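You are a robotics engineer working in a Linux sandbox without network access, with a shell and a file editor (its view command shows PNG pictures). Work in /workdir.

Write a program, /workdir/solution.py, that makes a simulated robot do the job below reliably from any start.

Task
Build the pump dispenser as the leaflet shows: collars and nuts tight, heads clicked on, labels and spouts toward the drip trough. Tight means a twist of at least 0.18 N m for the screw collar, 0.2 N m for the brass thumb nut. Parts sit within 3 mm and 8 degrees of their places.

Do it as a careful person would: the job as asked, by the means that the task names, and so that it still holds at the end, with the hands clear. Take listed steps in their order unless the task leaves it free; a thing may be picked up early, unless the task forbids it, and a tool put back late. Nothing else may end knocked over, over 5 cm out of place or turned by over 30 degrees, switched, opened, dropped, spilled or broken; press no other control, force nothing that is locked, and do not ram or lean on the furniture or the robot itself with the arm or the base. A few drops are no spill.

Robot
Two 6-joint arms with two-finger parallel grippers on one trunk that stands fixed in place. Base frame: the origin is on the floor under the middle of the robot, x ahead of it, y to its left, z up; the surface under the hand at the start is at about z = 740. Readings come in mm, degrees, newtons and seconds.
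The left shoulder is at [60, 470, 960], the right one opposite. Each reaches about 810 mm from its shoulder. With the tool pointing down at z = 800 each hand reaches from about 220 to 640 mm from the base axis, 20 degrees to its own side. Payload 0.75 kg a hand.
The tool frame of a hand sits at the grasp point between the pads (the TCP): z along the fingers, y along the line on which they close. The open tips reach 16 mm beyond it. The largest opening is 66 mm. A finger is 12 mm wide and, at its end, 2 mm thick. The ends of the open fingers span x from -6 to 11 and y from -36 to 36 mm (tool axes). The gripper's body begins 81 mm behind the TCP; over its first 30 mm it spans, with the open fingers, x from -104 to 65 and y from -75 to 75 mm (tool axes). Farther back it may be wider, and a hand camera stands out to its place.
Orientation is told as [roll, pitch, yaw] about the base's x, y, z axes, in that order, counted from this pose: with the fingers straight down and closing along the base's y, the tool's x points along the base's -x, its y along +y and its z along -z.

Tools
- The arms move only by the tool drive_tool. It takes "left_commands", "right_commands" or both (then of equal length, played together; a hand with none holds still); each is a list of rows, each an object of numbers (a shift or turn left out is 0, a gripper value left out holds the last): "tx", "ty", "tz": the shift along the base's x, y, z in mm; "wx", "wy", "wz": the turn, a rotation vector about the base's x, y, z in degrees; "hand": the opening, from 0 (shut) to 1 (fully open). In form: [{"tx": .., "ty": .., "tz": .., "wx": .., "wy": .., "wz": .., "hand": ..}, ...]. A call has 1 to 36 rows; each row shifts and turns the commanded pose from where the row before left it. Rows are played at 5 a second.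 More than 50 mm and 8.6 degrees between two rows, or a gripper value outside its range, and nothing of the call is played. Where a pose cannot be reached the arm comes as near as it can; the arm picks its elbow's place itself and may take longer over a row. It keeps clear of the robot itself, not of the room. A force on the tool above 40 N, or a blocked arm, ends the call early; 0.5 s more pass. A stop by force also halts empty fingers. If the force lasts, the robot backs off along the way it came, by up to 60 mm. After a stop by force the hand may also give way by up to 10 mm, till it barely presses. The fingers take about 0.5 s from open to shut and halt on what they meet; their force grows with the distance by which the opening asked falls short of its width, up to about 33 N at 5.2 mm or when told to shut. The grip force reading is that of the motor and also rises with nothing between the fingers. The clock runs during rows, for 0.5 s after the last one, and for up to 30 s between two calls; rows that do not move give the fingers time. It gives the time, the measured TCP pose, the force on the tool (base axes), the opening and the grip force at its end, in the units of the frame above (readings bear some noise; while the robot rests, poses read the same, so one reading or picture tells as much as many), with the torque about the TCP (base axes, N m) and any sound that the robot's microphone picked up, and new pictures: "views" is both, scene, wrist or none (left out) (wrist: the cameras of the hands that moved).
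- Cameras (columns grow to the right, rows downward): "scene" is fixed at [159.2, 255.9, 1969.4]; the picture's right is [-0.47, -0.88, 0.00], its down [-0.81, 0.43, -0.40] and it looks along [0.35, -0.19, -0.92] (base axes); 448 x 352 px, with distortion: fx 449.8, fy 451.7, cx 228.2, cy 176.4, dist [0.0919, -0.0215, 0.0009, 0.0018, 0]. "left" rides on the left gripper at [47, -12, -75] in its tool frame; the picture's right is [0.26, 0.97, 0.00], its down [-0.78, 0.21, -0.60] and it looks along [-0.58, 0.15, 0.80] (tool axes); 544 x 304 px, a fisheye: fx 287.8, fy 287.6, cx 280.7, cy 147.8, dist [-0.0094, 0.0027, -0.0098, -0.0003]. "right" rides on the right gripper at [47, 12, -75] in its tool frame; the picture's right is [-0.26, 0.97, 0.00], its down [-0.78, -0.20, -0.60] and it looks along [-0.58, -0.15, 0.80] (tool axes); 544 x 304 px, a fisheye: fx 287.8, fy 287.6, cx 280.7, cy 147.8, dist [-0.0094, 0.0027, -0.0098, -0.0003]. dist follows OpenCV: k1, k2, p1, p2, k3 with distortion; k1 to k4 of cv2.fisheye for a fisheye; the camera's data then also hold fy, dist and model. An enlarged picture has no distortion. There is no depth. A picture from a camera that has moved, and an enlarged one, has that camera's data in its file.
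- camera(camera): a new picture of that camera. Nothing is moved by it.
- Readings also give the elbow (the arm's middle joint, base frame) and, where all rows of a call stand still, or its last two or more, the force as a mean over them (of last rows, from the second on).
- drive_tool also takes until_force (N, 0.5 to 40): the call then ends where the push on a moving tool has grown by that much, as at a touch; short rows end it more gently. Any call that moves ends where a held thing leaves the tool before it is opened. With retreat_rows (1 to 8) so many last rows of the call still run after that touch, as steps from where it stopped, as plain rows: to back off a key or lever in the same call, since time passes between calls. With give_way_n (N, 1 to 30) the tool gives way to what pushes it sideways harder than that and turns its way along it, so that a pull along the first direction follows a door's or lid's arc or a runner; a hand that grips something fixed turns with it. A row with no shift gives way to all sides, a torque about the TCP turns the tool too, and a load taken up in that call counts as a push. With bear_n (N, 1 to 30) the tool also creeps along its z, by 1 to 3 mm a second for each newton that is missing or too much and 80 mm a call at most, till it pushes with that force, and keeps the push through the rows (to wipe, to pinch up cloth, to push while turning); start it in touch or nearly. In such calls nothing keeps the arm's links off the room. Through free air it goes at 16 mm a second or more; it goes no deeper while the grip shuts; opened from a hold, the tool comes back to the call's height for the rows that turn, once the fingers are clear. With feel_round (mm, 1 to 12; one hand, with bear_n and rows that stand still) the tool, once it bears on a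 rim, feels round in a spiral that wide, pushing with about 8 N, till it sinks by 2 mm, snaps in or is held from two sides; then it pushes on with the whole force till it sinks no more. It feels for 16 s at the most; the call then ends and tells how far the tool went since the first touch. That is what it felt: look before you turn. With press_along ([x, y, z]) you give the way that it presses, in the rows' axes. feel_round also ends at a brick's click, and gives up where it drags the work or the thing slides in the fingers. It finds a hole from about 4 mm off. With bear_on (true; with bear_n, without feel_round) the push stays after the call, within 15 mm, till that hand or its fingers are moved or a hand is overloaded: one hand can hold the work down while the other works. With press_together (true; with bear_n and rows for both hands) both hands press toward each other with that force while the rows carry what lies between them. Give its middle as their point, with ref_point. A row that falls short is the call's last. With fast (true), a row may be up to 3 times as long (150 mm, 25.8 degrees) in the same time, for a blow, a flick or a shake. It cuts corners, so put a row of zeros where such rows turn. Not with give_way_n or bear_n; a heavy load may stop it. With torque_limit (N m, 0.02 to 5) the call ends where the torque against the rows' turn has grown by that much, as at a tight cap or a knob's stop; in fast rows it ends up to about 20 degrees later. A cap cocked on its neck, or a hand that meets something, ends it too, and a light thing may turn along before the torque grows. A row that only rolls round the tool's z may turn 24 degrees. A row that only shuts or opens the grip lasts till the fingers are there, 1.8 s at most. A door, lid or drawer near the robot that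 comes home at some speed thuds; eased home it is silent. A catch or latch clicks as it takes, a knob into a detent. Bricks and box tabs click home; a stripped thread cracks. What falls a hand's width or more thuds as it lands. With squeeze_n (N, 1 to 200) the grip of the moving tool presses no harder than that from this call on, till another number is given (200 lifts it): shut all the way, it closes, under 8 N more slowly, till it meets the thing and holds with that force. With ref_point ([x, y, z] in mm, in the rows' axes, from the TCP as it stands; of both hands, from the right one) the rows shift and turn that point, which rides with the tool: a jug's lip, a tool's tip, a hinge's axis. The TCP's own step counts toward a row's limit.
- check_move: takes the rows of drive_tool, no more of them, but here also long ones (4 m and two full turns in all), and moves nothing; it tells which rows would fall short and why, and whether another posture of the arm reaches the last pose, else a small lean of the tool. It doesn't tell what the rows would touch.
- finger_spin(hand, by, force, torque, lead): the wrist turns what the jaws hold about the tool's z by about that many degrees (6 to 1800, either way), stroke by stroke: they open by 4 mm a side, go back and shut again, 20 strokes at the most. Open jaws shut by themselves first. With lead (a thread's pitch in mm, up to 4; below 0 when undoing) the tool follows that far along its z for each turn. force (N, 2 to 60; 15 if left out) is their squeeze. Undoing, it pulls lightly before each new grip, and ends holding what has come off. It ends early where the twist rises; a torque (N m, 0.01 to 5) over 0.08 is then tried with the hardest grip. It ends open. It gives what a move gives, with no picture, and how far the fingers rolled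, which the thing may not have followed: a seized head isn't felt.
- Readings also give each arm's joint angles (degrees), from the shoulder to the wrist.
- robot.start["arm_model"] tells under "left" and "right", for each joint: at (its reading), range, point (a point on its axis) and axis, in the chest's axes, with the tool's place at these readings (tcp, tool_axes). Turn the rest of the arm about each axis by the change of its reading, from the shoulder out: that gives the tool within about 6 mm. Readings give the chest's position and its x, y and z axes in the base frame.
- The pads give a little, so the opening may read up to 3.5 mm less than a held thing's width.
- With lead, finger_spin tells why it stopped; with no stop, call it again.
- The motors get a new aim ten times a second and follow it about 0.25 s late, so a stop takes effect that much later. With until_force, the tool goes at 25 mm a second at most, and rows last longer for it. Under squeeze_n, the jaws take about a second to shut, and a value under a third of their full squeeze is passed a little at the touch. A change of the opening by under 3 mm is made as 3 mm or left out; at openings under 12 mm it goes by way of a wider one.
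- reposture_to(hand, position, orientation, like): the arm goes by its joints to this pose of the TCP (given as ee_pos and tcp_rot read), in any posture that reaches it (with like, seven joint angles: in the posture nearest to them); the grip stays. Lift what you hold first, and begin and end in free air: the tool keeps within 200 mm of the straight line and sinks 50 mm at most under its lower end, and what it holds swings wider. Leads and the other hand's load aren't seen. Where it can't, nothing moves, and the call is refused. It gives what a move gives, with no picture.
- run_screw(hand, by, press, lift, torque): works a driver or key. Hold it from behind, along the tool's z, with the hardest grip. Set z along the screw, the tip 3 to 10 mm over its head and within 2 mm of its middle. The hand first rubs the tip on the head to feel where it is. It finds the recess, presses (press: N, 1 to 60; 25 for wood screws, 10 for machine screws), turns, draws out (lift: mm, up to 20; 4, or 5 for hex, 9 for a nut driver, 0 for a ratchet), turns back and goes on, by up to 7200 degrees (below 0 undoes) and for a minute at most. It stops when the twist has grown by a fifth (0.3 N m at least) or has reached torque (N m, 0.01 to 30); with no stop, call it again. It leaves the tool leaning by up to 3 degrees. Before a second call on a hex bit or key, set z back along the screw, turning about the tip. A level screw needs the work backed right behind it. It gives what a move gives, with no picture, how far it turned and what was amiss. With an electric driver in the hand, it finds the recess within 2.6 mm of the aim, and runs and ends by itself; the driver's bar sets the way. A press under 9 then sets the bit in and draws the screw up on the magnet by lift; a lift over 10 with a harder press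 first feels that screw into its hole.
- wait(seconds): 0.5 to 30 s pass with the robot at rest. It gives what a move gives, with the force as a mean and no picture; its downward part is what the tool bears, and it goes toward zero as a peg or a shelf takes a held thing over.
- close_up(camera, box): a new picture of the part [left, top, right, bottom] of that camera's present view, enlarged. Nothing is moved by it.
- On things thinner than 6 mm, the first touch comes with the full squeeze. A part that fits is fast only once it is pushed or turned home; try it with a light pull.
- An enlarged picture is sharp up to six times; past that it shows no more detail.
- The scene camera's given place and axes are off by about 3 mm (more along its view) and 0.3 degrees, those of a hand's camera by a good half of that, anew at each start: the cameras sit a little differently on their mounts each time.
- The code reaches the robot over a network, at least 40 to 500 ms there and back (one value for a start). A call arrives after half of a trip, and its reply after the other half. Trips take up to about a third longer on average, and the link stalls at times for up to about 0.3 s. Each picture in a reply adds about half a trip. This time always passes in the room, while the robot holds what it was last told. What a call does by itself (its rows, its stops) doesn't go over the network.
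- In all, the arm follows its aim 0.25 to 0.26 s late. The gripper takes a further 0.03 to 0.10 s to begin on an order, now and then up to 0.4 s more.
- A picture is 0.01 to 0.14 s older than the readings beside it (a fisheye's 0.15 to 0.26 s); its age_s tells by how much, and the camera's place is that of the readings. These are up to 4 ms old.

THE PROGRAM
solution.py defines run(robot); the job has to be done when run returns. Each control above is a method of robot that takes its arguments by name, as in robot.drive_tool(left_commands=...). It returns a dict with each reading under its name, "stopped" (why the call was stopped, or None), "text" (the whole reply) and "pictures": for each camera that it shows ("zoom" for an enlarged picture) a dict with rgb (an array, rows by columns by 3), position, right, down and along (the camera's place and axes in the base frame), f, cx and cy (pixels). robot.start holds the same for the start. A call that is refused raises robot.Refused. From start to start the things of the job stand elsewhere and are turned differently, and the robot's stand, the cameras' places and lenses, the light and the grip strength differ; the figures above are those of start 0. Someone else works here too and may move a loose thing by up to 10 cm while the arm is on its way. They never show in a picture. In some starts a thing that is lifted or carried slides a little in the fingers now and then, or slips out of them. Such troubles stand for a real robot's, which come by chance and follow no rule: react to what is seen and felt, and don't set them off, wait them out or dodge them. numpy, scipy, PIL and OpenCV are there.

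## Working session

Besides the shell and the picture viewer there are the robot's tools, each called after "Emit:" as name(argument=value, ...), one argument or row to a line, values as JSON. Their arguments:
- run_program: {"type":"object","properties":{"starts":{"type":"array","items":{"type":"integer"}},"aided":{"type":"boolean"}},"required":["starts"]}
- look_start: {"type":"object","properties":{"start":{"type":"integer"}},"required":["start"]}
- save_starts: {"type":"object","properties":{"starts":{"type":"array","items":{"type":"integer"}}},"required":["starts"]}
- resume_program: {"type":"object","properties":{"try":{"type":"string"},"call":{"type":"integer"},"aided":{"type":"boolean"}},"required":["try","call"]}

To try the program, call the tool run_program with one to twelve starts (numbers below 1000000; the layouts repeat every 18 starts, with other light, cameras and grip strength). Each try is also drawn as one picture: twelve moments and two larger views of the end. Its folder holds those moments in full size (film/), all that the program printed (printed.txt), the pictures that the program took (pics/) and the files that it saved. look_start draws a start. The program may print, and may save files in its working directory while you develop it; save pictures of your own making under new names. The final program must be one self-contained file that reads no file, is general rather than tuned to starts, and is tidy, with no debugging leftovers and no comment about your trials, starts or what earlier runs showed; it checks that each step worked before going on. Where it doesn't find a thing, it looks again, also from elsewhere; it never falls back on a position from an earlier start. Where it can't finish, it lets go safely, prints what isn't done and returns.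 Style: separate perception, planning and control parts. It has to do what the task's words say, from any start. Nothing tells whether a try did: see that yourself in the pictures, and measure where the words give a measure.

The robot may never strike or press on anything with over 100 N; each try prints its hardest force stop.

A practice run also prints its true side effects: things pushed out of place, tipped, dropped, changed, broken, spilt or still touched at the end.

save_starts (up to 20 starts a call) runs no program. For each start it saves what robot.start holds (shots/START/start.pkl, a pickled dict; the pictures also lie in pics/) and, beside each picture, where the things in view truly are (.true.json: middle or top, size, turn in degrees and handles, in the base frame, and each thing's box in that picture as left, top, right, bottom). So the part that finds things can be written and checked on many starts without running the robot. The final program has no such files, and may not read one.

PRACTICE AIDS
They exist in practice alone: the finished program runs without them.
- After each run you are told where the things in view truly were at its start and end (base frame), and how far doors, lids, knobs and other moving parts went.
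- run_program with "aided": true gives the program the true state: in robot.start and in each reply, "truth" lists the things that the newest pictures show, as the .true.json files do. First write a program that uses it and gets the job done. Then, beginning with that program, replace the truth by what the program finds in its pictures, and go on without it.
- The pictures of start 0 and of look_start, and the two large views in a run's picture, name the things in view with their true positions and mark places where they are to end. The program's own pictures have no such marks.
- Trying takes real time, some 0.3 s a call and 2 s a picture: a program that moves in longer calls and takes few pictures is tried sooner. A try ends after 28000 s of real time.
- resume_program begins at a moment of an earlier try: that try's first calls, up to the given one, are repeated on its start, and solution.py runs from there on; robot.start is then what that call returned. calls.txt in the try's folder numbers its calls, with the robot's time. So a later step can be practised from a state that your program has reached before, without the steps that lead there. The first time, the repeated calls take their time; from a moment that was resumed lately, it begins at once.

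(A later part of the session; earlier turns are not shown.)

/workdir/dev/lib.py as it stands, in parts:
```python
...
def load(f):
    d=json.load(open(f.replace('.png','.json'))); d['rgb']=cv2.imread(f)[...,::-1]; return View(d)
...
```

```bash
cd /workdir && cat src/i_fasten.py src/j_job.py dev/foot.py dev/mk.py
```

```text
# ======================================================================================
# Control: fastening a part that the fingers hold in its place
# ======================================================================================

class Screwing:
    """Runs a collar or nut down its thread with a light grip, and tightens it with a hard one."""

    FRICTION = 0.11     # N m of the twist's reading that the wrist takes itself
    RESERVE = 0.09      # N m beyond what counts as tight

    def __init__(self, arm, place):
        self.arm, self.hand, self.place = arm, arm.hand, place
        self.thing, self.kind = place.thing, place.kind

    def posture(self, wrist):
        tool = pose_of((*self.place.pose[:2, 3], self.thing.grip_point[2] + PAD[2]), TOOL_DOWN)
        return np.r_[self.hand.readings_for(tool)[:5], wrist]

    def turn(self, angle):
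        self.place.wound += angle
        sink = np.clip(self.place.miss(self.thing)[2], 0, angle / 360 * self.kind.thread)
        self.thing.local = shifted(self.thing.local, -sink * UP)
        self.arm.follow([self.posture(self.hand.joints[5] - angle)], push=-1.5 * UP)

    def wind_back(self):
        arm, place = self.arm, self.place
        arm.bear_down()
        arm.set_opening(self.kind.release_width)
        arm.follow([self.posture(self.hand.joints[5]), self.posture(WRIST_TURN)])
        arm.world.loosen(self.thing, (0, 0, 1, 0, 0, 0))
        arm.world.loosen(place.host, 0.4 * ON_TABLE)
        arm.look(self.thing, place.host, place.stand)
        centred = self.posture(WRIST_TURN)
        if np.linalg.norm(tool_pose(arm.side, centred)[:2, 3] - self.hand.reading[:2, 3]) > 1:
            arm.follow([centred])

    def free_angle(self):
        """How far it surely still turns freely, by the turns made and by how high it is seen to stand."""
        by_count = 360 * self.place.proud / self.kind.thread - self.place.wound - 30
        return max(by_count, 360 * (self.place.miss(self.thing)[2] - 1.2) / self.kind.thread)

    def run_down(self):
        for _ in range(10):
            if self.hand.joints[5] < 0:
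                self.wind_back()
            if self.free_angle() < 45:
                return
            self.arm.set_opening(0, squeeze=9)
            self.turn(min(self.free_angle(), self.hand.joints[5] + WRIST_TURN))

    def tighten(self):
        """Turns on in small steps until it is tight or the pads slip, and gives the greatest twist."""
        self.arm.set_opening(0)
        twists = [0.0]
        while (twists[-1] < self.kind.tight + self.RESERVE and np.sum(np.greater(twists, 0.13)) < 5
               and self.hand.joints[5] > 15 - WRIST_TURN):
            self.turn(6 if twists[-1] > 0.13 else 15)
            twists.append(self.hand.twist - self.FRICTION)
        return max(twists)

    def run(self):
        self.run_down()
        peaks = [self.tighten()]
        while peaks[-1] < self.kind.tight + self.RESERVE and len(peaks) < 6:
            self.wind_back()
            peaks.append(self.tighten())
        self.arm.bear_down()
        return max(peaks) > self.kind.tight


def snaps_on(arm):
    """Presses down ever harder until a snap is heard."""
    for force in (14, 21, 28, 35, 42, 48):
        if "snap" in arm.heard or arm.hand.push > 32:
            break
        arm.bear_down(force)
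    arm.bear_down()
    return "snap" in arm.heard


def press_with_fingertips(arm, head):
    """Presses on a head from above, for when it slips in the grip before it snaps."""
    def tool(height):
        tips = (*head.position[:2], head.skin[:, 2].max() + height)
        return shifted(arm.hand.pose, tips - apply(arm.hand.pose, (4, 0, TIP_Z)))

    arm.go(tool(8), opening=3)
    arm.align(lambda: tool(8), [head], 1.0)
    arm.go(tool(-2), 6, push=TOUCH)
    snapped = snaps_on(arm)
    arm.go(tool(25), opening=HEAD.approach_width)
    arm.world.loosen(head, (1, 1, 4, 1, 1, 3))
    return snapped


# ======================================================================================
# The job
# ======================================================================================

class Job(Robot):
    PARTS = (STAND, SHAMPOO, BODY_WASH, RACK, BAR, CONDITIONER, TROUGH) + 3 * (HEAD,) + 3 * (COLLAR,) + 2 * (NUT,)

    def __init__(self, robot):
        super().__init__(robot)
        self.parts = [Thing(self.world, kind) for kind in self.PARTS]
        self.stand, self.rack = (self.parts[self.PARTS.index(kind)] for kind in (STAND, RACK))
        self.builder = self.arms[BUILDER]
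        self.places = leaflet_places(self.stand)

    def take_stock(self):
        """Finds all things, and calibrates each hand against them."""
        world = self.world
        for arm in self.arms.values():
            arm.get_in_step()
        self.clear_view(TABLE_AREA)
        overview = Sight(world, View(self.robot.camera(camera="scene")["pictures"]["scene"]), world.scene)
        overview.find(Thing(world, LEAFLET), TABLE_AREA + [(300, 0), (150, 0)])
        if not self.locate(self.parts):
            raise Setback("not found: " + ", ".join(thing.kind.name for thing in self.parts if thing.lost))
        (bar,) = world.all(BAR)
        world.put(Thing(world, CRADLE), None, shifted(bar.pose, -CRADLE_TOP * UP), 3 * ON_TABLE)
        for y in SLEEVE_YS:
            self.parts.append(Thing(world, TUBE))
            world.put(self.parts[-1], self.rack, pose_of((0, y, SLEEVE_TOP)), (1.5, 1.5, 0.3, 0.5, 0.5, 0.1))
        for side, thing in (("right", bar), ("left", self.stand)):
            self.peer_at(thing.position + (-60, 0, 0), thing, side=side).calibrate()

    def bring_stand(self, leeway=-4.0):
        """Clears the way and drags the stand until the builder reaches all of it."""
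        for _ in range(20):
            if beyond_reach(self.stand.pose) < leeway:
                return
            legs = stand_route(self.world, self.stand)
            drag = legs and plan_drag(self.world, self.stand, legs[0])
            if not drag:
                break
            rooms = drag_room(self.stand, drag, legs)
            blocking = in_the_way(self.world, self.stand, *rooms)
            if not blocking:
                self.drag(self.stand, drag)
            elif not any(self.shift(thing, np.vstack(rooms)) for thing in blocking):
                break
            self.recover()
        raise Setback("the stand cannot be brought into reach")

    def plan_fit(self, place, thing):
        return plan_carry(self.world, self.builder.hand, thing, place.pose, place.rims[0] + 12, True)

    def fetch(self, place):
        """Has the builder pick up a part for a place, after the ones out of its reach were passed over."""
        loose = [place.thing] if place.thing else [thing for thing in self.world.all(place.kind) if not thing.fitted]
        for thing in 2 * loose:
            if self.plan_fit(place, thing).cost == np.inf and self.shift(thing):
                self.recover()
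        if place.kind in FLASKS:
            self.read_label(loose[0])
        carry = min((self.plan_fit(place, thing) for thing in loose), key=lambda carry: carry.cost)
        if carry.cost == np.inf:
            raise Setback(f"no {place.kind.name} can be taken to its place")
        self.pick(carry)
        place.thing = None

    def take_hold(self, place):
        """Grips a part that is in its place already, and turns it to face the right way."""
        carry = self.plan_fit(place, place.thing)
        if carry.cost == np.inf:
            raise Setback(f"the {place.kind.name} cannot be gripped in its place")
        arm = self.grasp(carry)
        back = twist_about(place.thing.position, place.miss(place.thing) * (0, 0, 0, 0, 0, -1))
        arm.go(back @ arm.hand.pose, push=TOUCH)
        place.thing.local = spun(place.thing.local, yaw_of(back))

    def fit(self, place):
        """One part of the leaflet. After a setback, it goes on from where the part has got to."""
        self.bring_stand(leeway=12)
        self.builder.heard = ""
        if place.thing and place.proud and place.holds(place.thing):
            self.take_hold(place)
        else:
            self.fetch(place)
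            self.insert(self.builder, place)
        self.finish(place)

    def finish(self, place):
        """Fastens the gripped part, lets go of it and checks it."""
        arm, thing = self.builder, place.thing
        thing.fitted = True
        try:
            if place.proud and not place.fast:
                place.fast = Screwing(arm, place).run() if place.kind.thread else snaps_on(arm)
        finally:
            self.release(arm, thing)
            self.world.loosen(self.stand, 0.5 * ON_TABLE)
        if place.kind is HEAD:
            self.world.loosen(thing, (0, 0, 5, 0, 0, 0))
            if not place.fast and arm.look(thing, self.stand).confirms(thing):
                place.fast = press_with_fingertips(arm, thing)
        self.check(place)
        if place.kind.thread and not place.fast:
            raise Setback(f"the {place.kind.name} does not get tight")
        place.done = True

    def check(self, place):
        """Sees that a part sits right: from where the hand is, or else from the front."""
        thing = place.thing
        if place.kind in FLASKS:
            self.read_label(thing)
        if not (self.builder.look(thing, self.stand).confirms(thing) and place.seats(thing)):
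            self.world.loosen(thing, (2, 2, 3, 3, 3, 4))
            sight = self.peer_at(thing.grip_point, thing, self.stand, azimuth=yaw_of(self.stand.pose))
            self.insist_on(thing, sight or self.builder.look(thing))
            if not place.seats(thing):
                raise Setback(f"the {place.kind.name} does not sit right")

    def put_away(self, arm):
        """Frees a hand: a tube goes back into the rack, anything else onto the table."""
        thing = arm.hand.held
        if thing.kind is TUBE:
            self.insert(arm, free_sleeve(self.world, self.rack))
            self.release(arm, thing)
        else:
            self.set_down(arm, itertools.islice(free_spots(self.world, arm.hand, thing), 20))

    def recover(self):
        """Finds what has been lost, and frees the hands."""
        for thing in self.parts:
            if thing.lost:
                area = np.clip(thing.position[:2] + [(-150,), (150,)], *TABLE_AREA)
                if not (self.locate([thing], area) or self.locate([thing])):
                    raise Setback(f"the {thing.kind.name} cannot be found")
        for arm in self.arms.values():
            if arm.hand.held:
                self.put_away(arm)

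    def steps(self):
        return [self.take_stock, self.bring_stand] + [functools.partial(self.fit, place) for place in self.places]

    def attempt(self, step, tries=7):
        """Does a step, trying again after each setback."""
        for left in reversed(range(tries)):
            try:
                if step != self.take_stock:
                    self.recover()
                return step()
            except Setback as setback:
                if not left:
                    raise
                print(f"Trying again, as {setback}.")

    def wind_up(self):
        """Lets go of what is held, takes the hands clear and tells what is left undone."""
        for arm in self.arms.values():
            with contextlib.suppress(Setback):
                if arm.hand.held:
                    self.put_away(arm)
            with contextlib.suppress(Setback):
                arm.rest()
        undone = [place.kind.name for place in self.places if not place.done]
        print("Not done: " + ", ".join(undone) + "." if undone else "The dispenser is built.")


def run(robot):
    job = Job(robot)
    try:
        for step in job.steps():
            job.attempt(step)
    except Setback as setback:
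        print(f"Giving up, as {setback}.")
    finally:
        job.wind_up()

# ---------------------------------------------------------------- development harness
import pickle, time, os, traceback
np.set_printoptions(suppress=True, linewidth=200, precision=1)
_L = dict(n=0, t=0, job=None, step=0, truth=None)
os.makedirs('ov', exist_ok=True); os.makedirs('ck', exist_ok=True)
def log(*a):
    with open('log.txt', 'a') as f: print(f"{_L['n']:4d} {_L['t']:5.0f}", *a, file=f)
def short(t): return t.kind.name.split()[0 if t.kind in FLASKS else -1][:5]
class _Proxy:
    def __init__(s, r): s._r = r; s.start = r.start; s.Refused = r.Refused
    def __getattr__(s, name):
        def f(**k):
            try: r = getattr(s._r, name)(**k)
            except s.Refused as e: log('REFUSED', name, e); raise
            _L['n'] += 1; _L['t'] = r.get('time', _L['t']); _L['last'] = r if 'time' in r else _L.get('last')
            if r.get('truth'): _L['truth'] = r['truth']
            with open('replies.pkl', 'ab') as o: pickle.dump((_L['n'], name, k, {a: b for a, b in r.items() if a != 'pictures'}), o)
            extra = [l for l in r['text'].split('\n') if l and not l.startswith(('left_', 'right_', 'time', 'chest', 'left joints', 'right joints', 'stops so', 'truth'))]
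            if extra and name not in ('camera', 'close_up'): log('  >', name, {a: b for a, b in k.items() if 'comm' not in a and name != 'reposture_to'} or '', ' | '.join(extra)[:330])
            return r
        return f
_G = {k: v for k, v in globals().items() if isinstance(v, Kind) or isinstance(v, type) and v.__module__ == Kind.__module__}
class _P(pickle.Pickler):
    def persistent_id(s, o):
        if isinstance(o, _Proxy): return 'robot'
        if isinstance(o, (Kind, type)): return next((k for k, v in _G.items() if v is o), None)
def checkpoint(name, *args):
    with open(f"ck/{_L['n']}.pkl", 'wb') as f: _P(f).dump((_L['job'], _L['step'], name, args))
def hook(cls, name, before=None, after=None):
    old = getattr(cls, name, None)
    if old is None: return
    def new(s, *a, **k):
        x = before(s, *a, **k) if before else None
        r = old(s, *a, **k)
        if after: after(s, r, x, *a, **k)
        return r
    setattr(cls, name, new)
def _overlay(sight, s=2):
    v = sight.view; im = cv2.resize(v.rgb[..., ::-1], None, fx=s, fy=s, interpolation=cv2.INTER_CUBIC)
    for t, q in sight.quality.items():
        if t.lost: continue
        seen = outline(v, sight.camera.pose, [t.body], sight.screens(t))
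        for p in seen.pixels: cv2.circle(im, tuple(np.round(((p + .5) * s - .5) * 16).astype(int)), 12, (0, 255, 0) if q > .5 else (0, 0, 255), -1, cv2.LINE_AA, 4)
    cv2.imwrite(f"ov/{_L['n']:03d}.jpg", im)
def _pre(s, *w):
    ov, s.world.overview = s.world.overview, None; lab, s.view.lab = s.view.lab, None
    with open(f"ck/s{_L['n']}.pkl", 'wb') as f: _P(f).dump((s, w))
    s.world.overview, s.view.lab = ov, lab
    return time.process_time(), {t: inverse(s.camera.pose) @ t.pose for t in w}
def _post(s, r, x, *w):
    o = ''
    for t in dict.fromkeys(w):
        d = twist_between(s.camera.pose @ x[1][t], t.pose)
        o += f" {short(t)} {s.quality.get(t, -1):.2f} d{np.linalg.norm(d[:3]):.1f}/{np.linalg.norm(d[3:]):.1f}"
    log(f'  look {time.process_time() - x[0]:.1f}s', o, '|', ' '.join(f'{short(t)[:3]}{q * 100:.0f}' for t, q in s.quality.items() if t not in w)); _overlay(s)
hook(Sight, 'track', _pre, _post)
hook(Sight, 'find', None, lambda s, r, x, t, *a: (log('  find', short(t), f'{s.quality[t]:.2f}', t.position.round(), round(yaw_of(t.pose)), round(tilt_of(t.pose))) if _L['step'] or not r else 0, _overlay(s, 1)))
hook(Sight, 'calibrate', lambda s: s.camera.local, lambda s, r, x: log('  mount', twist_between(x, s.camera.local)))
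def _went(s, r, x, postures, pace=45, opening=None, push=None, **k):
    free = push is None
    e = twist_between(tool_pose(s.side, postures[-1]), tool_pose(s.side, s.hand.joints)); d = np.linalg.norm(s.hand.position - x)
    log(f"  move {s.side[0]} {d:.0f}{'' if free else ' touch'} err", e, '' if free else _L['last'][s.side + '_ft_force'], '' if free else f'tw {s.hand.twist:.2f}')
hook(Arm, 'follow', lambda s, *a, **k: s.hand.position, _went)
hook(Arm, 'set_opening', None, lambda s, r, x, o, *a, **k: log('  opening', o, *a, s.hand.opening, _L['last'][s.side + '_gripper_force']))
hook(Robot, 'pick', lambda s, c: log('PICK', c.hand.side, short(c.thing), c.thing.position.round(), f'cost {c.cost:.1f} tilt {180 - tilt_of(c.grip):.0f}'))
hook(Robot, 'set_down', lambda s, a, p: a.hand.held, lambda s, r, x, a, p: log('SETDOWN', x.position[:2], 'LOST' if x.lost else ''))
hook(Robot, 'drag', lambda s, st, d: log('DRAG', d.hand.side, st.position, round(yaw_of(st.pose)), d.shift, f'tilt {180 - tilt_of(d.hook):.0f} y {d.hook[1, 3]:.0f}'), lambda s, r, x, st, d: log('  stand', st.position, round(yaw_of(st.pose)), round(beyond_reach(st.pose))))
hook(Setback, '__init__', lambda s, *a: log('SETBACK', *a))
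def _off(place, thing): return place.miss(thing)
hook(Place, 'miss', None, lambda s, r, x, t: log('  miss', r, _tr(s)) if traceback.extract_stack()[-3].name != '_off' else 0)
hook(Robot, 'insert', lambda s, a, p: (log('INSERT', short(p), 'ck'), checkpoint('_ins', a, p)))
Job._ins = lambda s, a, p: (s.insert(a, p), s.finish(p))
hook(Job, 'finish', lambda s, p: (log('FINISH', short(p), 'ck', _off(p, p.thing)[:3]), checkpoint('finish', p)))
hook(Job, 'recover', lambda s: (log('RECOVER ck', [short(t) for t in s.parts if t.lost]), checkpoint(None)) if any(t.lost or t.parent in s.world.hands.values() for t in s.parts) else 0)
hook(Robot, 'read_label', lambda s, f: yaw_of(f.pose), lambda s, r, x, f: log('  label', short(f), round(x), '->', round(yaw_of(f.pose))))
def _fatal(s, *a):
    if 'cannot be found' in a[0] or 'not found' in a[0]: raise RuntimeError(a[0])
hook(Setback, '__init__', None, lambda s, r, x, *a: _fatal(s, *a))
def _tr(place):
    c = [t for t in _L['truth'] or [] if place.kind.name in t['name'] and np.linalg.norm(t['centre'][:2] - place.pose[:2, 3]) < 35]
    return f"T {c[0]['foot_top_z'][0]:.0f} y{c[0]['yaw']:.0f} t{c[0]['tilt']:.0f}" if c else ''
def _truth(place):
    T = {}
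    for t in _L['truth'] or []: T.setdefault(t['name'], []).append(t)
    st = T.get('dispenser stand')
    if st:
        P = inverse(upright(*st[0]['centre'][:2], yaw=st[0]['yaw'] + 90))
        for n in T:
            if place.kind.name in n: log('  truth', [(apply(P, t['centre'])[:2].round(1).tolist(), t['foot_top_z'], round(wrap(t['yaw'] - st[0]['yaw']))) for t in T[n] if np.linalg.norm(apply(P, t['centre'])[:2]) < 125])
def run(robot):
    robot = _Proxy(robot); name = None
    if CFG.get('resume'):
        class U(pickle.Unpickler):
            def persistent_load(s, k): return robot if k == 'robot' else _G[k]
        job, first, name, args = U(open(CFG['resume'], 'rb')).load(); _L['n'] = CFG['call']; _L['last'] = robot.start
        for p, q in zip(job.places, leaflet_places(job.stand)): p.offset, p.rims, p.proud = q.offset, q.rims, q.proud
        log('resumed; drift', [np.abs(np.delete(robot.start[h + '_joint angles'], 2) - job.world.hands[h].joints).max().round(2) for h in SIDES]); job.world.read(robot.start)
    else: job, first = Job(robot), 0
    _L['job'] = job
    try:
        for i, step in enumerate(job.steps()):
            if i < first or i in CFG.get('skip', ()): continue
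            _L['step'] = i; log('STEP', i, 'ck'); checkpoint(None)
            if i > CFG.get('until', 99): break
            if name and i == first:
                try: getattr(job, name)(*args); step = None
                except Setback:
                    if CFG.get('strict'): raise
            if step: job.attempt(step) if hasattr(job, 'attempt') and not CFG.get('strict') else step()
            if 2 <= i < 2 + len(job.places): p = job.places[i - 2]; log('DONE', short(p), _off(p, p.thing)); _truth(p)
    except Exception as e:
        log(traceback.format_exc()[-700:] if not isinstance(e, Setback) else 'GAVE UP'); print('FAILED', repr(e))
    if hasattr(job, 'wind_up') and 'until' not in CFG: job.wind_up()
    log('END', *[f'{h.side} {h.calibration}' for h in job.world.hands.values()])
# mk.py final | mk.py [resume=folder:call] [until=n] [skip=a,b] [strict=1] [extra=file]
import sys,glob
src=''.join(open(f).read() for f in sorted(glob.glob('/workdir/src/*.py')))
if sys.argv[1:]==['final']: open('/workdir/solution.py','w').write(src.rstrip()+'\n'); sys.exit()
c=dict(a.split('=') for a in sys.argv[1:]); extra=open(c.pop('extra')).read() if 'extra' in c else ''
if 'resume' in c: f,n=c['resume'].split(':'); c['resume']=glob.glob(f'/workdir/runs/{f}*')[0]+f'/ck/{n}.pkl'; c['call']=int(n); open(c['resume'])
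if 'until' in c: c['until']=int(c['until'])
if 'skip' in c: c['skip']=[int(x) for x in c['skip'].split(',')]
s=src+f'CFG={c!r}\n'+open('/workdir/dev/foot.py').read()+extra; compile(s,'s','exec'); open('/workdir/solution.py','w').write(s)
```

```bash
cd /workdir && cat dev/fake.py dev/lib.py dev/fk dev/x2.py; cat dev/ov dev/lg; python - <<'E'
import json,glob,numpy as np
for n in range(18):
    T=json.load(open(glob.glob(f'shots/{n}/pics/*scene*.true.json')[0]))
    T=T if isinstance(T,list) else T.get('things',T)
    if n==0: print([t['name'] for t in T]); print([t for t in T if 'bar' in t['name']])
    for t in T:
        if t['name']=='locking bar':
            d=np.array(t['centre'][:2])-(60,-470); print(n,t['centre'],round(np.linalg.norm(d)),round((t['yaw']-np.degrees(np.arctan2(d[1],d[0]))+90)%180-90))
E
```

```text
# kinematic stand-in for the robot: tests planning and paths with perfect knowledge
exec(open('/workdir/dev/lib.py').read())
import traceback
class Fake:
    class Refused(Exception): pass
    def __init__(s,n):
        s.start=pickle.load(open(f'/workdir/shots/{n%18}/start.pkl','rb')); s.t=0; s.calls=0
        s.q={h:np.delete(s.start[h+'_joint angles'],2) for h in SIDES}; s.cmd={h:tool_pose(h,s.q[h]) for h in SIDES}; s.w={h:66. for h in SIDES}; s.g=Give(); s.notes=[]
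    def reply(s):
        r=dict(stopped=None,text='',time=s.t); s.calls+=1
        for h in SIDES:
            P=tool_pose(h,s.q[h]); r[h+'_ee_pos']=P[:3,3]; r[h+'_tcp_rot']=Rotation.from_matrix(P[:3,:3]@TOOL_DOWN).as_euler('xyz',degrees=True); r[h+'_width']=s.w[h]; r[h+'_torque']=r[h+'_ft_force']=np.zeros(3); r[h+'_joint angles']=np.insert(s.q[h],2,0)
        return r
    def step(s,h):
        a=joints_for(h,s.cmd[h])
        if a[2]<13 or a[1]>70 or abs(a[5])>175 or a[4]<8 or a[4]>126: s.notes.append(f'LIMIT {a.round()}')
        a=a+s.g.expected(gravity_load(h,s.q[h]),np.zeros(6)); s.q[h]=np.clip(s.q[h],a-s.g.terms[:,2],a+s.g.terms[:,2])
    def drive_tool(s,**k):
        for h in SIDES:
            rows=k.get(h+'_commands')
            if not rows: continue
            s.t+=len(rows)*.2+.7; w=s.job.world; hand=w.hands[h]; worst=(99,)
            skins=[(t,t.skin) for t in w.all() if t is not hand.held]
            for r in rows:
                tw=np.array([r.get(x,0) for x in Arm.ROW_KEYS]); assert np.linalg.norm(tw[:3])<50 and np.linalg.norm(tw[3:])<(25.8 if k.get('fast') else 8.6)
                s.cmd[h]=twist_about(s.cmd[h][:3,3],tw)@s.cmd[h]; s.step(h); P=tool_pose(h,s.q[h])
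                if 'hand' in r:
                    near=[t for t in w.all() if t.kind.width and np.linalg.norm(t.grip_point-apply(P,PAD))<8]
                    s.w[h]=max(r['hand']*66,near[0].kind.width-1 if near else 0)
                for t,sk in skins:
                    if np.linalg.norm(t.position-P[:3,3])<450 and np.linalg.norm(t.grip_point-apply(P,PAD))>25 and not(t.kind is STAND and s.w[h]<1):
                        worst=min(worst,(round(clearance(P,s.w[h],sk),1),t.kind.name))
            if worst[0]<4: s.notes.append(f'{worst[1]} {worst[0]}')
        return s.reply()
    def reposture_to(s,hand,position,orientation,like):
        s.cmd[hand]=pose_of(position,Rotation.from_euler('xyz',orientation,degrees=True).as_matrix()@TOOL_DOWN); s.step(hand); s.t+=1.2; return s.reply()
    def camera(s,camera): return s.start
class Stub:
    def confirms(s,t): return True
    def calibrate(s): pass
    def printed(s,f,face): return abs(wrap(yaw_of(f.pose)+face))<45
    def track(s,*a,**k): return s
Arm.sight=lambda s:Stub()
def trace(cls,name,f):
    old=getattr(cls,name)
    def new(s,*a,**k):
        print(' ',f(s,*a),end='')
        try: return old(s,*a,**k)
        finally:
            if s.robot.notes: print(' !',list(dict.fromkeys(s.robot.notes))[:3],end=''); s.robot.notes.clear()
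    setattr(cls,name,new)
trace(Robot,'pick',lambda s,c:f'{c.hand.side[0].upper()}:{c.thing.kind.name.split()[0 if c.thing.kind in FLASKS else -1][:4]}({c.cost:.1f} t{180-tilt_of(c.grip):.0f})')
trace(Robot,'set_down',lambda s,a,p:'>')
trace(Robot,'drag',lambda s,st,d:f'DRAG {d.hand.side} c{d.cost:.1f} y{d.hook[1,3]:.0f} t{180-tilt_of(d.hook):.0f} {d.shift[:2].round()}')
trace(Robot,'insert',lambda s,*a:'')
trace(Robot,'peer_at',lambda s,*a:'o')
Screwing.run=lambda s:(s.turn(0),setattr(s.thing,'local',shifted(s.thing.local,-s.place.miss(s.thing)[2]*UP)),s.wind_back(),s.turn(320),True)[-1]
def snaps_on(arm):
    h=min(arm.world.all(HEAD),key=lambda t:np.linalg.norm(t.position-arm.hand.position)); h.local=shifted(h.local,-2.5*UP); return True
def main(n):
    found=pickle.load(open(f'/workdir/keep/s{18+n%18}/found.pkl','rb'))
    if n%18==13: found+=[('screw collar',upright(333,-133)),('screw collar',upright(340,-281)),('thumb nut',upright(400,-380))]
    def find(sight,t,area=None):
        i=[a for a,_ in found].index(t.kind.name); r.job.world.put(t,None,found.pop(i)[1],np.ones(6)*.1); return True
    Sight.find=find; Robot.locate=lambda s,things,area=None:all([find(None,t) for t in things])
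    r=Fake(n); r.job=j=Job(r); t0=time.time(); print('==',n,end='')
    for h in j.world.hands.values(): j.world.covariance[h.joint_block,h.joint_block]*=1e-6
    try:
        for i,st in enumerate(j.steps()):
            st()
            if i==0: im=topview(j.world,col=(200,200,200))
    except Setback as e: print(' SETBACK',e)
    cv2.imwrite(f'/tmp/top{n}.png',topview(j.world,im)); globals()['J']=j
    print(f'\n   sim {r.t:.0f}s calls {r.calls} cpu {time.time()-t0:.0f}s')
if __name__=='__main__':
    for n in map(int,sys.argv[1:]): main(n)
import sys,json,glob,pickle,time,os
for _f in sorted(glob.glob('/workdir/src/[a-y]_*.py')): exec(compile(open(_f).read(),_f,'exec'))
sys.path.insert(0,'/workdir/dev'); from montage import montage
np.set_printoptions(suppress=True,linewidth=200,precision=2)
def load(f):
    d=json.load(open(f.replace('.png','.json'))); d['rgb']=cv2.imread(f)[...,::-1]; return View(d)
def overlay(sight,s=1,things=None):
    v=sight.view; im=cv2.resize(v.rgb[...,::-1],None,fx=s,fy=s,interpolation=cv2.INTER_CUBIC)
    h=cv2.resize(v.hidden.astype(np.uint8),im.shape[1::-1])>0; im[h,0]=np.minimum(im[h,0].astype(int)+50,255)
    for t in things or sight.world.all():
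        seen=outline(v,sight.camera.pose,[t.body],sight.screens(t)); q=sight.quality.get(t)
        c=(255,255,0) if q is None else (0,255,0) if q>.5 else (0,0,255)
        for p in seen.pixels: cv2.circle(im,tuple(np.round(((p+.5)*s-.5)*16).astype(int)),8,c,-1,cv2.LINE_AA,4)
    return im
def truth(s):
    th={}
    for c in ('scene','left','right'):
        for t in json.load(open(f'/workdir/shots/{s%18}/pics/000_{c}.true.json'))['things']: th[(t['name'],tuple(t['centre']))]=t
    out=[]
    for t in th.values():
        P=upright(*t['centre'][:2],t['foot_top_z'][0],t['yaw']+90)
        if 'head' in t['name']: P=P@pose_of((18.5,0,0))
        out.append((t['name'],P))
    return out

_G = {k: v for k, v in globals().items() if isinstance(v, Kind) or isinstance(v, type) and v.__module__ == Kind.__module__}
class _U(pickle.Unpickler):
    def persistent_load(s, k): return None if k == 'robot' else _G[k]
def rundir(run): return sorted(glob.glob(f'/workdir/runs/{run}*'))[-1]
def sight_at(run, n):
    s, w = _U(open(f'{rundir(run)}/ck/s{n}.pkl', 'rb')).load()
    s.view.lab = cv2.GaussianBlur(cv2.cvtColor(s.view.rgb.astype(np.float32) / 255, cv2.COLOR_RGB2Lab), (0, 0), 0.7)
    return s, w
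def sight_numbers(run): return sorted(int(f.split('/s')[-1][:-4]) for f in glob.glob(rundir(run) + '/ck/s*.pkl'))
def replies(run):
    R = {}
    with open(rundir(run) + '/replies.pkl', 'rb') as f:
        while True:
            try: x = pickle.load(f); R[x[0]] = x[3]
            except EOFError: return R
def topview(world, im=None, col=None):
    im = np.full((330, 640, 3), 255, np.uint8) if im is None else im
    P = lambda p: (int((650 - p[1]) / 2), int((850 - p[0]) / 2))
    for h in SIDES:
        for r in (540, 700): cv2.circle(im, P(shoulder(h)), r // 2, (200, 220, 200), 1)
    cv2.rectangle(im, P(TABLE_AREA[0]), P(TABLE_AREA[1]), (180, 180, 180))
    for t in world.all():
        for p in t.skin: cv2.circle(im, P(p), 0, col or {SHAMPOO: (0, 120, 255), BODY_WASH: (0, 150, 0), NUT: (0, 180, 220), STAND: (200, 0, 0), BAR: (0, 0, 200)}.get(t.kind, (0, 0, 0)), 1)
    return im
#!/bin/bash
# planning test on all layouts, brief output
cd /workdir; export OMP_NUM_THREADS=1; (python dev/fake.py 0 1 2 3 4 5 6 7 8 > /tmp/f1.txt 2>&1 & python dev/fake.py 9 10 11 12 13 14 15 16 17 > /tmp/f2.txt 2>&1; wait)
cat /tmp/f1.txt /tmp/f2.txt | tr -d '\n' | sed "s/==/\n/g" | sed "s/  */ /g; s/ t0)/)/g; s/[LR]:[a-z]*([0-2]\.[0-9]\( t[12].\)\?)//g; s/ [>o]//g; s/'stand [0-9.]*',\?//g; s/! \[ *\]//g; s/L:tube([23]\.. t..)//g; s/L:trou(5..)//; s/! \['stand -2.4'\]//; s/calls.*//; s/  */ /g" | cut -c1-400
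def _bar(s):
    b=s.world.all(BAR)[0]; log('shift', s.shift(b), [(t['centre'],t['yaw'],t['tilt']) for t in _L['truth'] if 'bar' in t['name']], b.position)
Job.steps=lambda s:[s.take_stock,lambda:(s.bring_stand(),_bar(s))]
#!/usr/bin/env python
# ov run cols W n.. : montage of overlays (nearest at or before call n); fN = film moment; pN = N-th last raw picture
import sys,glob,os,subprocess
d=sorted(glob.glob(f'/workdir/runs/{sys.argv[1]}*'))[-1]; o=sorted(glob.glob(d+'/ov/*.jpg'),key=lambda f:int(os.path.basename(f)[:-4])); fs=[]
for a in sys.argv[4:]:
    if a[0]=='f': fs.append(sorted(glob.glob(d+'/film/*'))[int(a[1:])])
    elif a[0]=='p': fs.append(sorted(glob.glob(d+'/pics/*.png'))[-int(a[1:])])
    else: fs.append([f for f in o if int(os.path.basename(f)[:-4])<=int(a)][-1])
W=int(sys.argv[3]); os.path.exists('/workdir/view/a.png') and os.remove('/workdir/view/a.png'); subprocess.run(['python','/workdir/dev/m2.py','/workdir/view/a.png',sys.argv[2],str(W),str(W*304//544),*fs])
#!/bin/bash
# brief log of a run folder (prefix); second arg: first call number for the full log
d=$(ls -d /workdir/runs/$1* | tail -1)
if [ -z "$2" ]; then grep -v ' look\|move [lr] [0-9]* err\|opening\|STEP' $d/log.txt | cut -c1-260; else awk -v a=$2 -v b=${3:-9999} '$1>=a && $1<=b' $d/log.txt | cut -c1-${4:-130}; fi
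['dispenser stand', 'drip trough', 'shampoo flask', 'dip tube', 'conditioner flask', 'dip tube', 'body wash flask', 'dip tube', 'locking bar', 'screw collar', 'pump head', 'screw collar', 'pump head', 'screw collar', 'pump head', 'brass thumb nut']
[{'name': 'locking bar', 'centre': [641.0, -311.0, 762.0], 'size': [250.0, 32.0, 8.0], 'yaw': -94.0, 'tilt': 0, 'foot_top_z': [758.0, 766.0], 'box': [278, 110, 356, 148]}]
0 [641.0, -311.0, 762.0] 602 71
1 [604.0, -308.0, 762.0] 568 83
2 [637.0, -196.0, 762.0] 639 79
3 [599.0, -230.0, 762.0] 590 60
4 [602.0, -252.0, 762.0] 584 76
5 [608.0, -258.0, 762.0] 588 77
6 [617.0, -270.0, 762.0] 592 73
7 [629.0, -406.0, 762.0] 573 85
8 [648.0, -243.0, 762.0] 630 87
9 [630.0, -169.0, 762.0] 645 55
10 [683.0, -215.0, 762.0] 673 79
11 [648.0, -272.0, 762.0] 620 -84
12 [695.0, -278.0, 762.0] 663 60
13 [644.0, -318.0, 762.0] 603 75
14 [619.0, -192.0, 762.0] 624 77
15 [714.0, -240.0, 762.0] 693 -86
16 [629.0, -240.0, 762.0] 614 62
17 [637.0, -233.0, 762.0] 624 90
```

```bash
cd /workdir && ls runs/017_start44/pics 2>/dev/null | tail -3; ls runs/017_start44/ov | tail -12; dev/ov 017_start44 2 760 87 89 91 f11; grep -n 'bar' runs/016_start2/log.txt | head -20
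```

```text
120_right.png
124_right.json
124_right.png
057.jpg
061.jpg
065.jpg
070.jpg
075.jpg
077.jpg
082.jpg
087.jpg
089.jpg
091.jpg
095.jpg
099.jpg
131: 381   608   look 0.8s  colla 0.80 d0.9/1.7 stand 0.70 d0.8/0.3 | rac70 tro55 sha81 bod63 con65 bar87 lea95 tub64 tub73 col62 col79
223: 457   730 PICK right bar [ 639. -198.  758.] cost 3.2 tilt 20
228: 462   742   look 0.4s  bar 0.94 d1.9/0.7 | lea97 hea82
230: 464   744   look 0.1s  bar 0.94 d0.5/0.1 | lea97 hea88
232: 466   746   look 0.1s  bar 0.94 d0.3/0.0 | lea96 hea85
237: 470   753   look 0.3s  bar 0.94 d0.5/0.7 | sta56 tro57 lea95
241: 474   758   look 0.5s  bar 0.87 d2.3/0.8 | sta57 tro47 lea92
242: 474   758 PICK left bar [328.   8. 740.] cost 2.6 tilt 0
247: 479   772   look 0.4s  bar 0.98 d2.7/0.7 | sta64 hea89
249: 481   774   look 0.0s  bar 0.97 d0.3/0.1 | sta55
251: 483   775   look 0.0s  bar 0.97 d0.5/0.1 | sta60
254: 485   778 INSERT bar ck 
256: 487   782   look 0.6s  bar 0.93 d0.4/0.4 stand 0.73 d1.5/0.5 | rac68 tro83 con80 lea95 col79 hea77 hea75 hea74
258: 489   784   look 0.4s  bar 0.95 d0.2/0.1 stand 0.73 d0.8/0.1 | rac71 tro75 con57 lea94 hea92 hea83 hea76
260: 491   786   look 0.4s  bar 0.94 d0.1/0.0 stand 0.88 d0.7/0.3 | rac69 tro66 con68 lea92 hea91 hea81 hea71
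263: 493   788   look 0.4s  bar 0.95 d0.0/0.0 stand 0.89 d0.4/0.1 | rac70 tro68 con62 lea93 hea91 hea79 hea74
265: 495   790   look 0.5s  bar 0.93 d0.0/0.0 stand 0.90 d0.6/0.1 | rac68 tro63 con60 lea93 tub28 tub78 hea91 hea60 hea76
267: 497   792   look 0.5s  bar 0.94 d0.0/0.0 stand 0.86 d0.1/0.0 | rac69 tro63 con67 lea93 tub45 tub72 hea90 hea57 hea73
269: 499   794   look 0.5s  bar 0.94 d0.0/0.0 stand 0.84 d0.1/0.0 | rac69 tro63 con66 lea93 tub44 tub73 hea91 hea54 hea73
271: 501   795   look 0.4s  bar 0.95 d0.0/0.0 stand 0.78 d0.6/0.1 | rac70 tro65 con70 lea93 hea90 hea57 hea75
```

View /workdir/view/a.png

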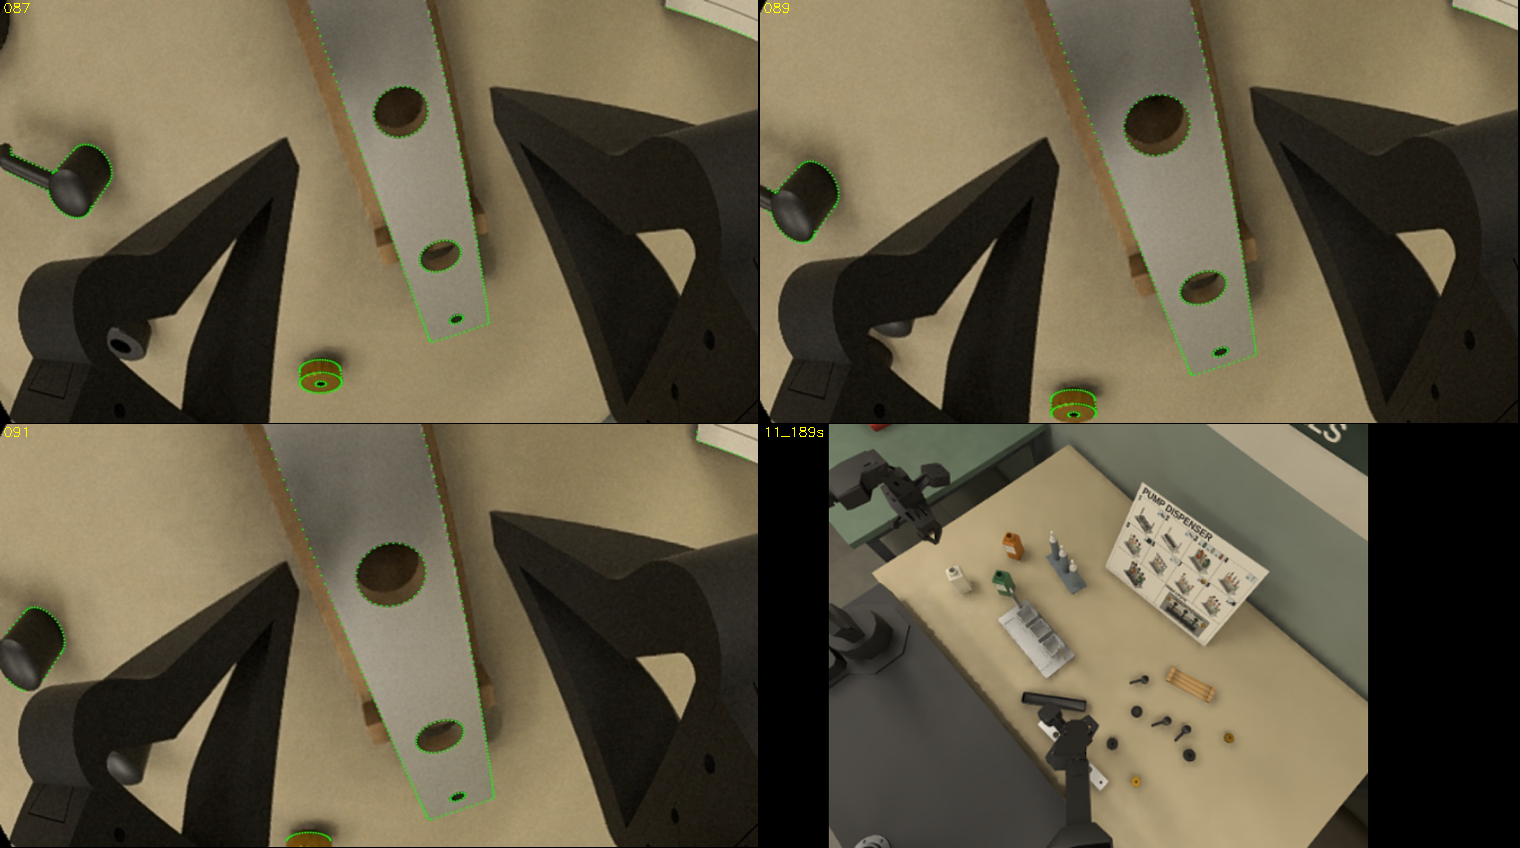

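```bash
cd /workdir && ls runs/017_start44/film runs/017_start44; ls runs/017_start44/pics | tail -12; ls keep/r007 | head -50 | tr '\n' ' '; python - <<'E'
import cv2,glob,numpy as np
f=sorted(glob.glob('runs/017_start44/film/*'))
im=cv2.imread(f[11]); print(im.shape)
h,w=im.shape[:2]
cx,cy=int((1190-829)/539*w),int((685-424)/424*h)
a=cv2.resize(im[cy-40:cy+40,cx-50:cx+50],(750,600),interpolation=cv2.INTER_CUBIC)
p=sorted(glob.glob('runs/017_start44/pics/*right.png'))[-4]
b=cv2.resize(cv2.imread(p)[120:280,230:430],(750,600),interpolation=cv2.INTER_CUBIC)
cv2.imwrite('view/a.png',np.hstack([a,b]))
E
```

```text
runs/017_start44:
calls.txt
ck
film
film.png
log.txt
ov
pics
printed.txt
replies.pkl
solution.py

runs/017_start44/film:
00_0s.png
01_10s.png
02_35s.png
03_46s.png
04_64s.png
05_77s.png
06_96s.png
07_107s.png
08_126s.png
09_143s.png
10_173s.png
11_189s.png
104_left.json
104_left.png
110_right.json
110_right.png
113_right.json
113_right.png
115_right.json
115_right.png
120_right.json
120_right.png
124_right.json
124_right.png
000_left.json 000_left.png 000_right.json 000_right.png 000_scene.json 000_scene.png 001_left.json 001_left.png 002_left.json 002_left.png 003_left.json 003_left.png 005_left.json 005_left.png 006_left.json 006_left.png 007_left.json 007_left.png 009_right.json 009_right.png 010_right.json 010_right.png 012_right.json 012_right.png 013_right.json 013_right.png 014_zoom.json 014_zoom.png 015_right.json 015_right.png 017_zoom.json 017_zoom.png 019_right.json 019_right.png 020_zoom.json 020_zoom.png 021_right.json 021_right.png 022_zoom.json 022_zoom.png 025_right.json 025_right.png 026_zoom.json 026_zoom.png 027_right.json 027_right.png 029_zoom.json 029_zoom.png 031_right.json 031_right.png (400, 640, 3)
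```

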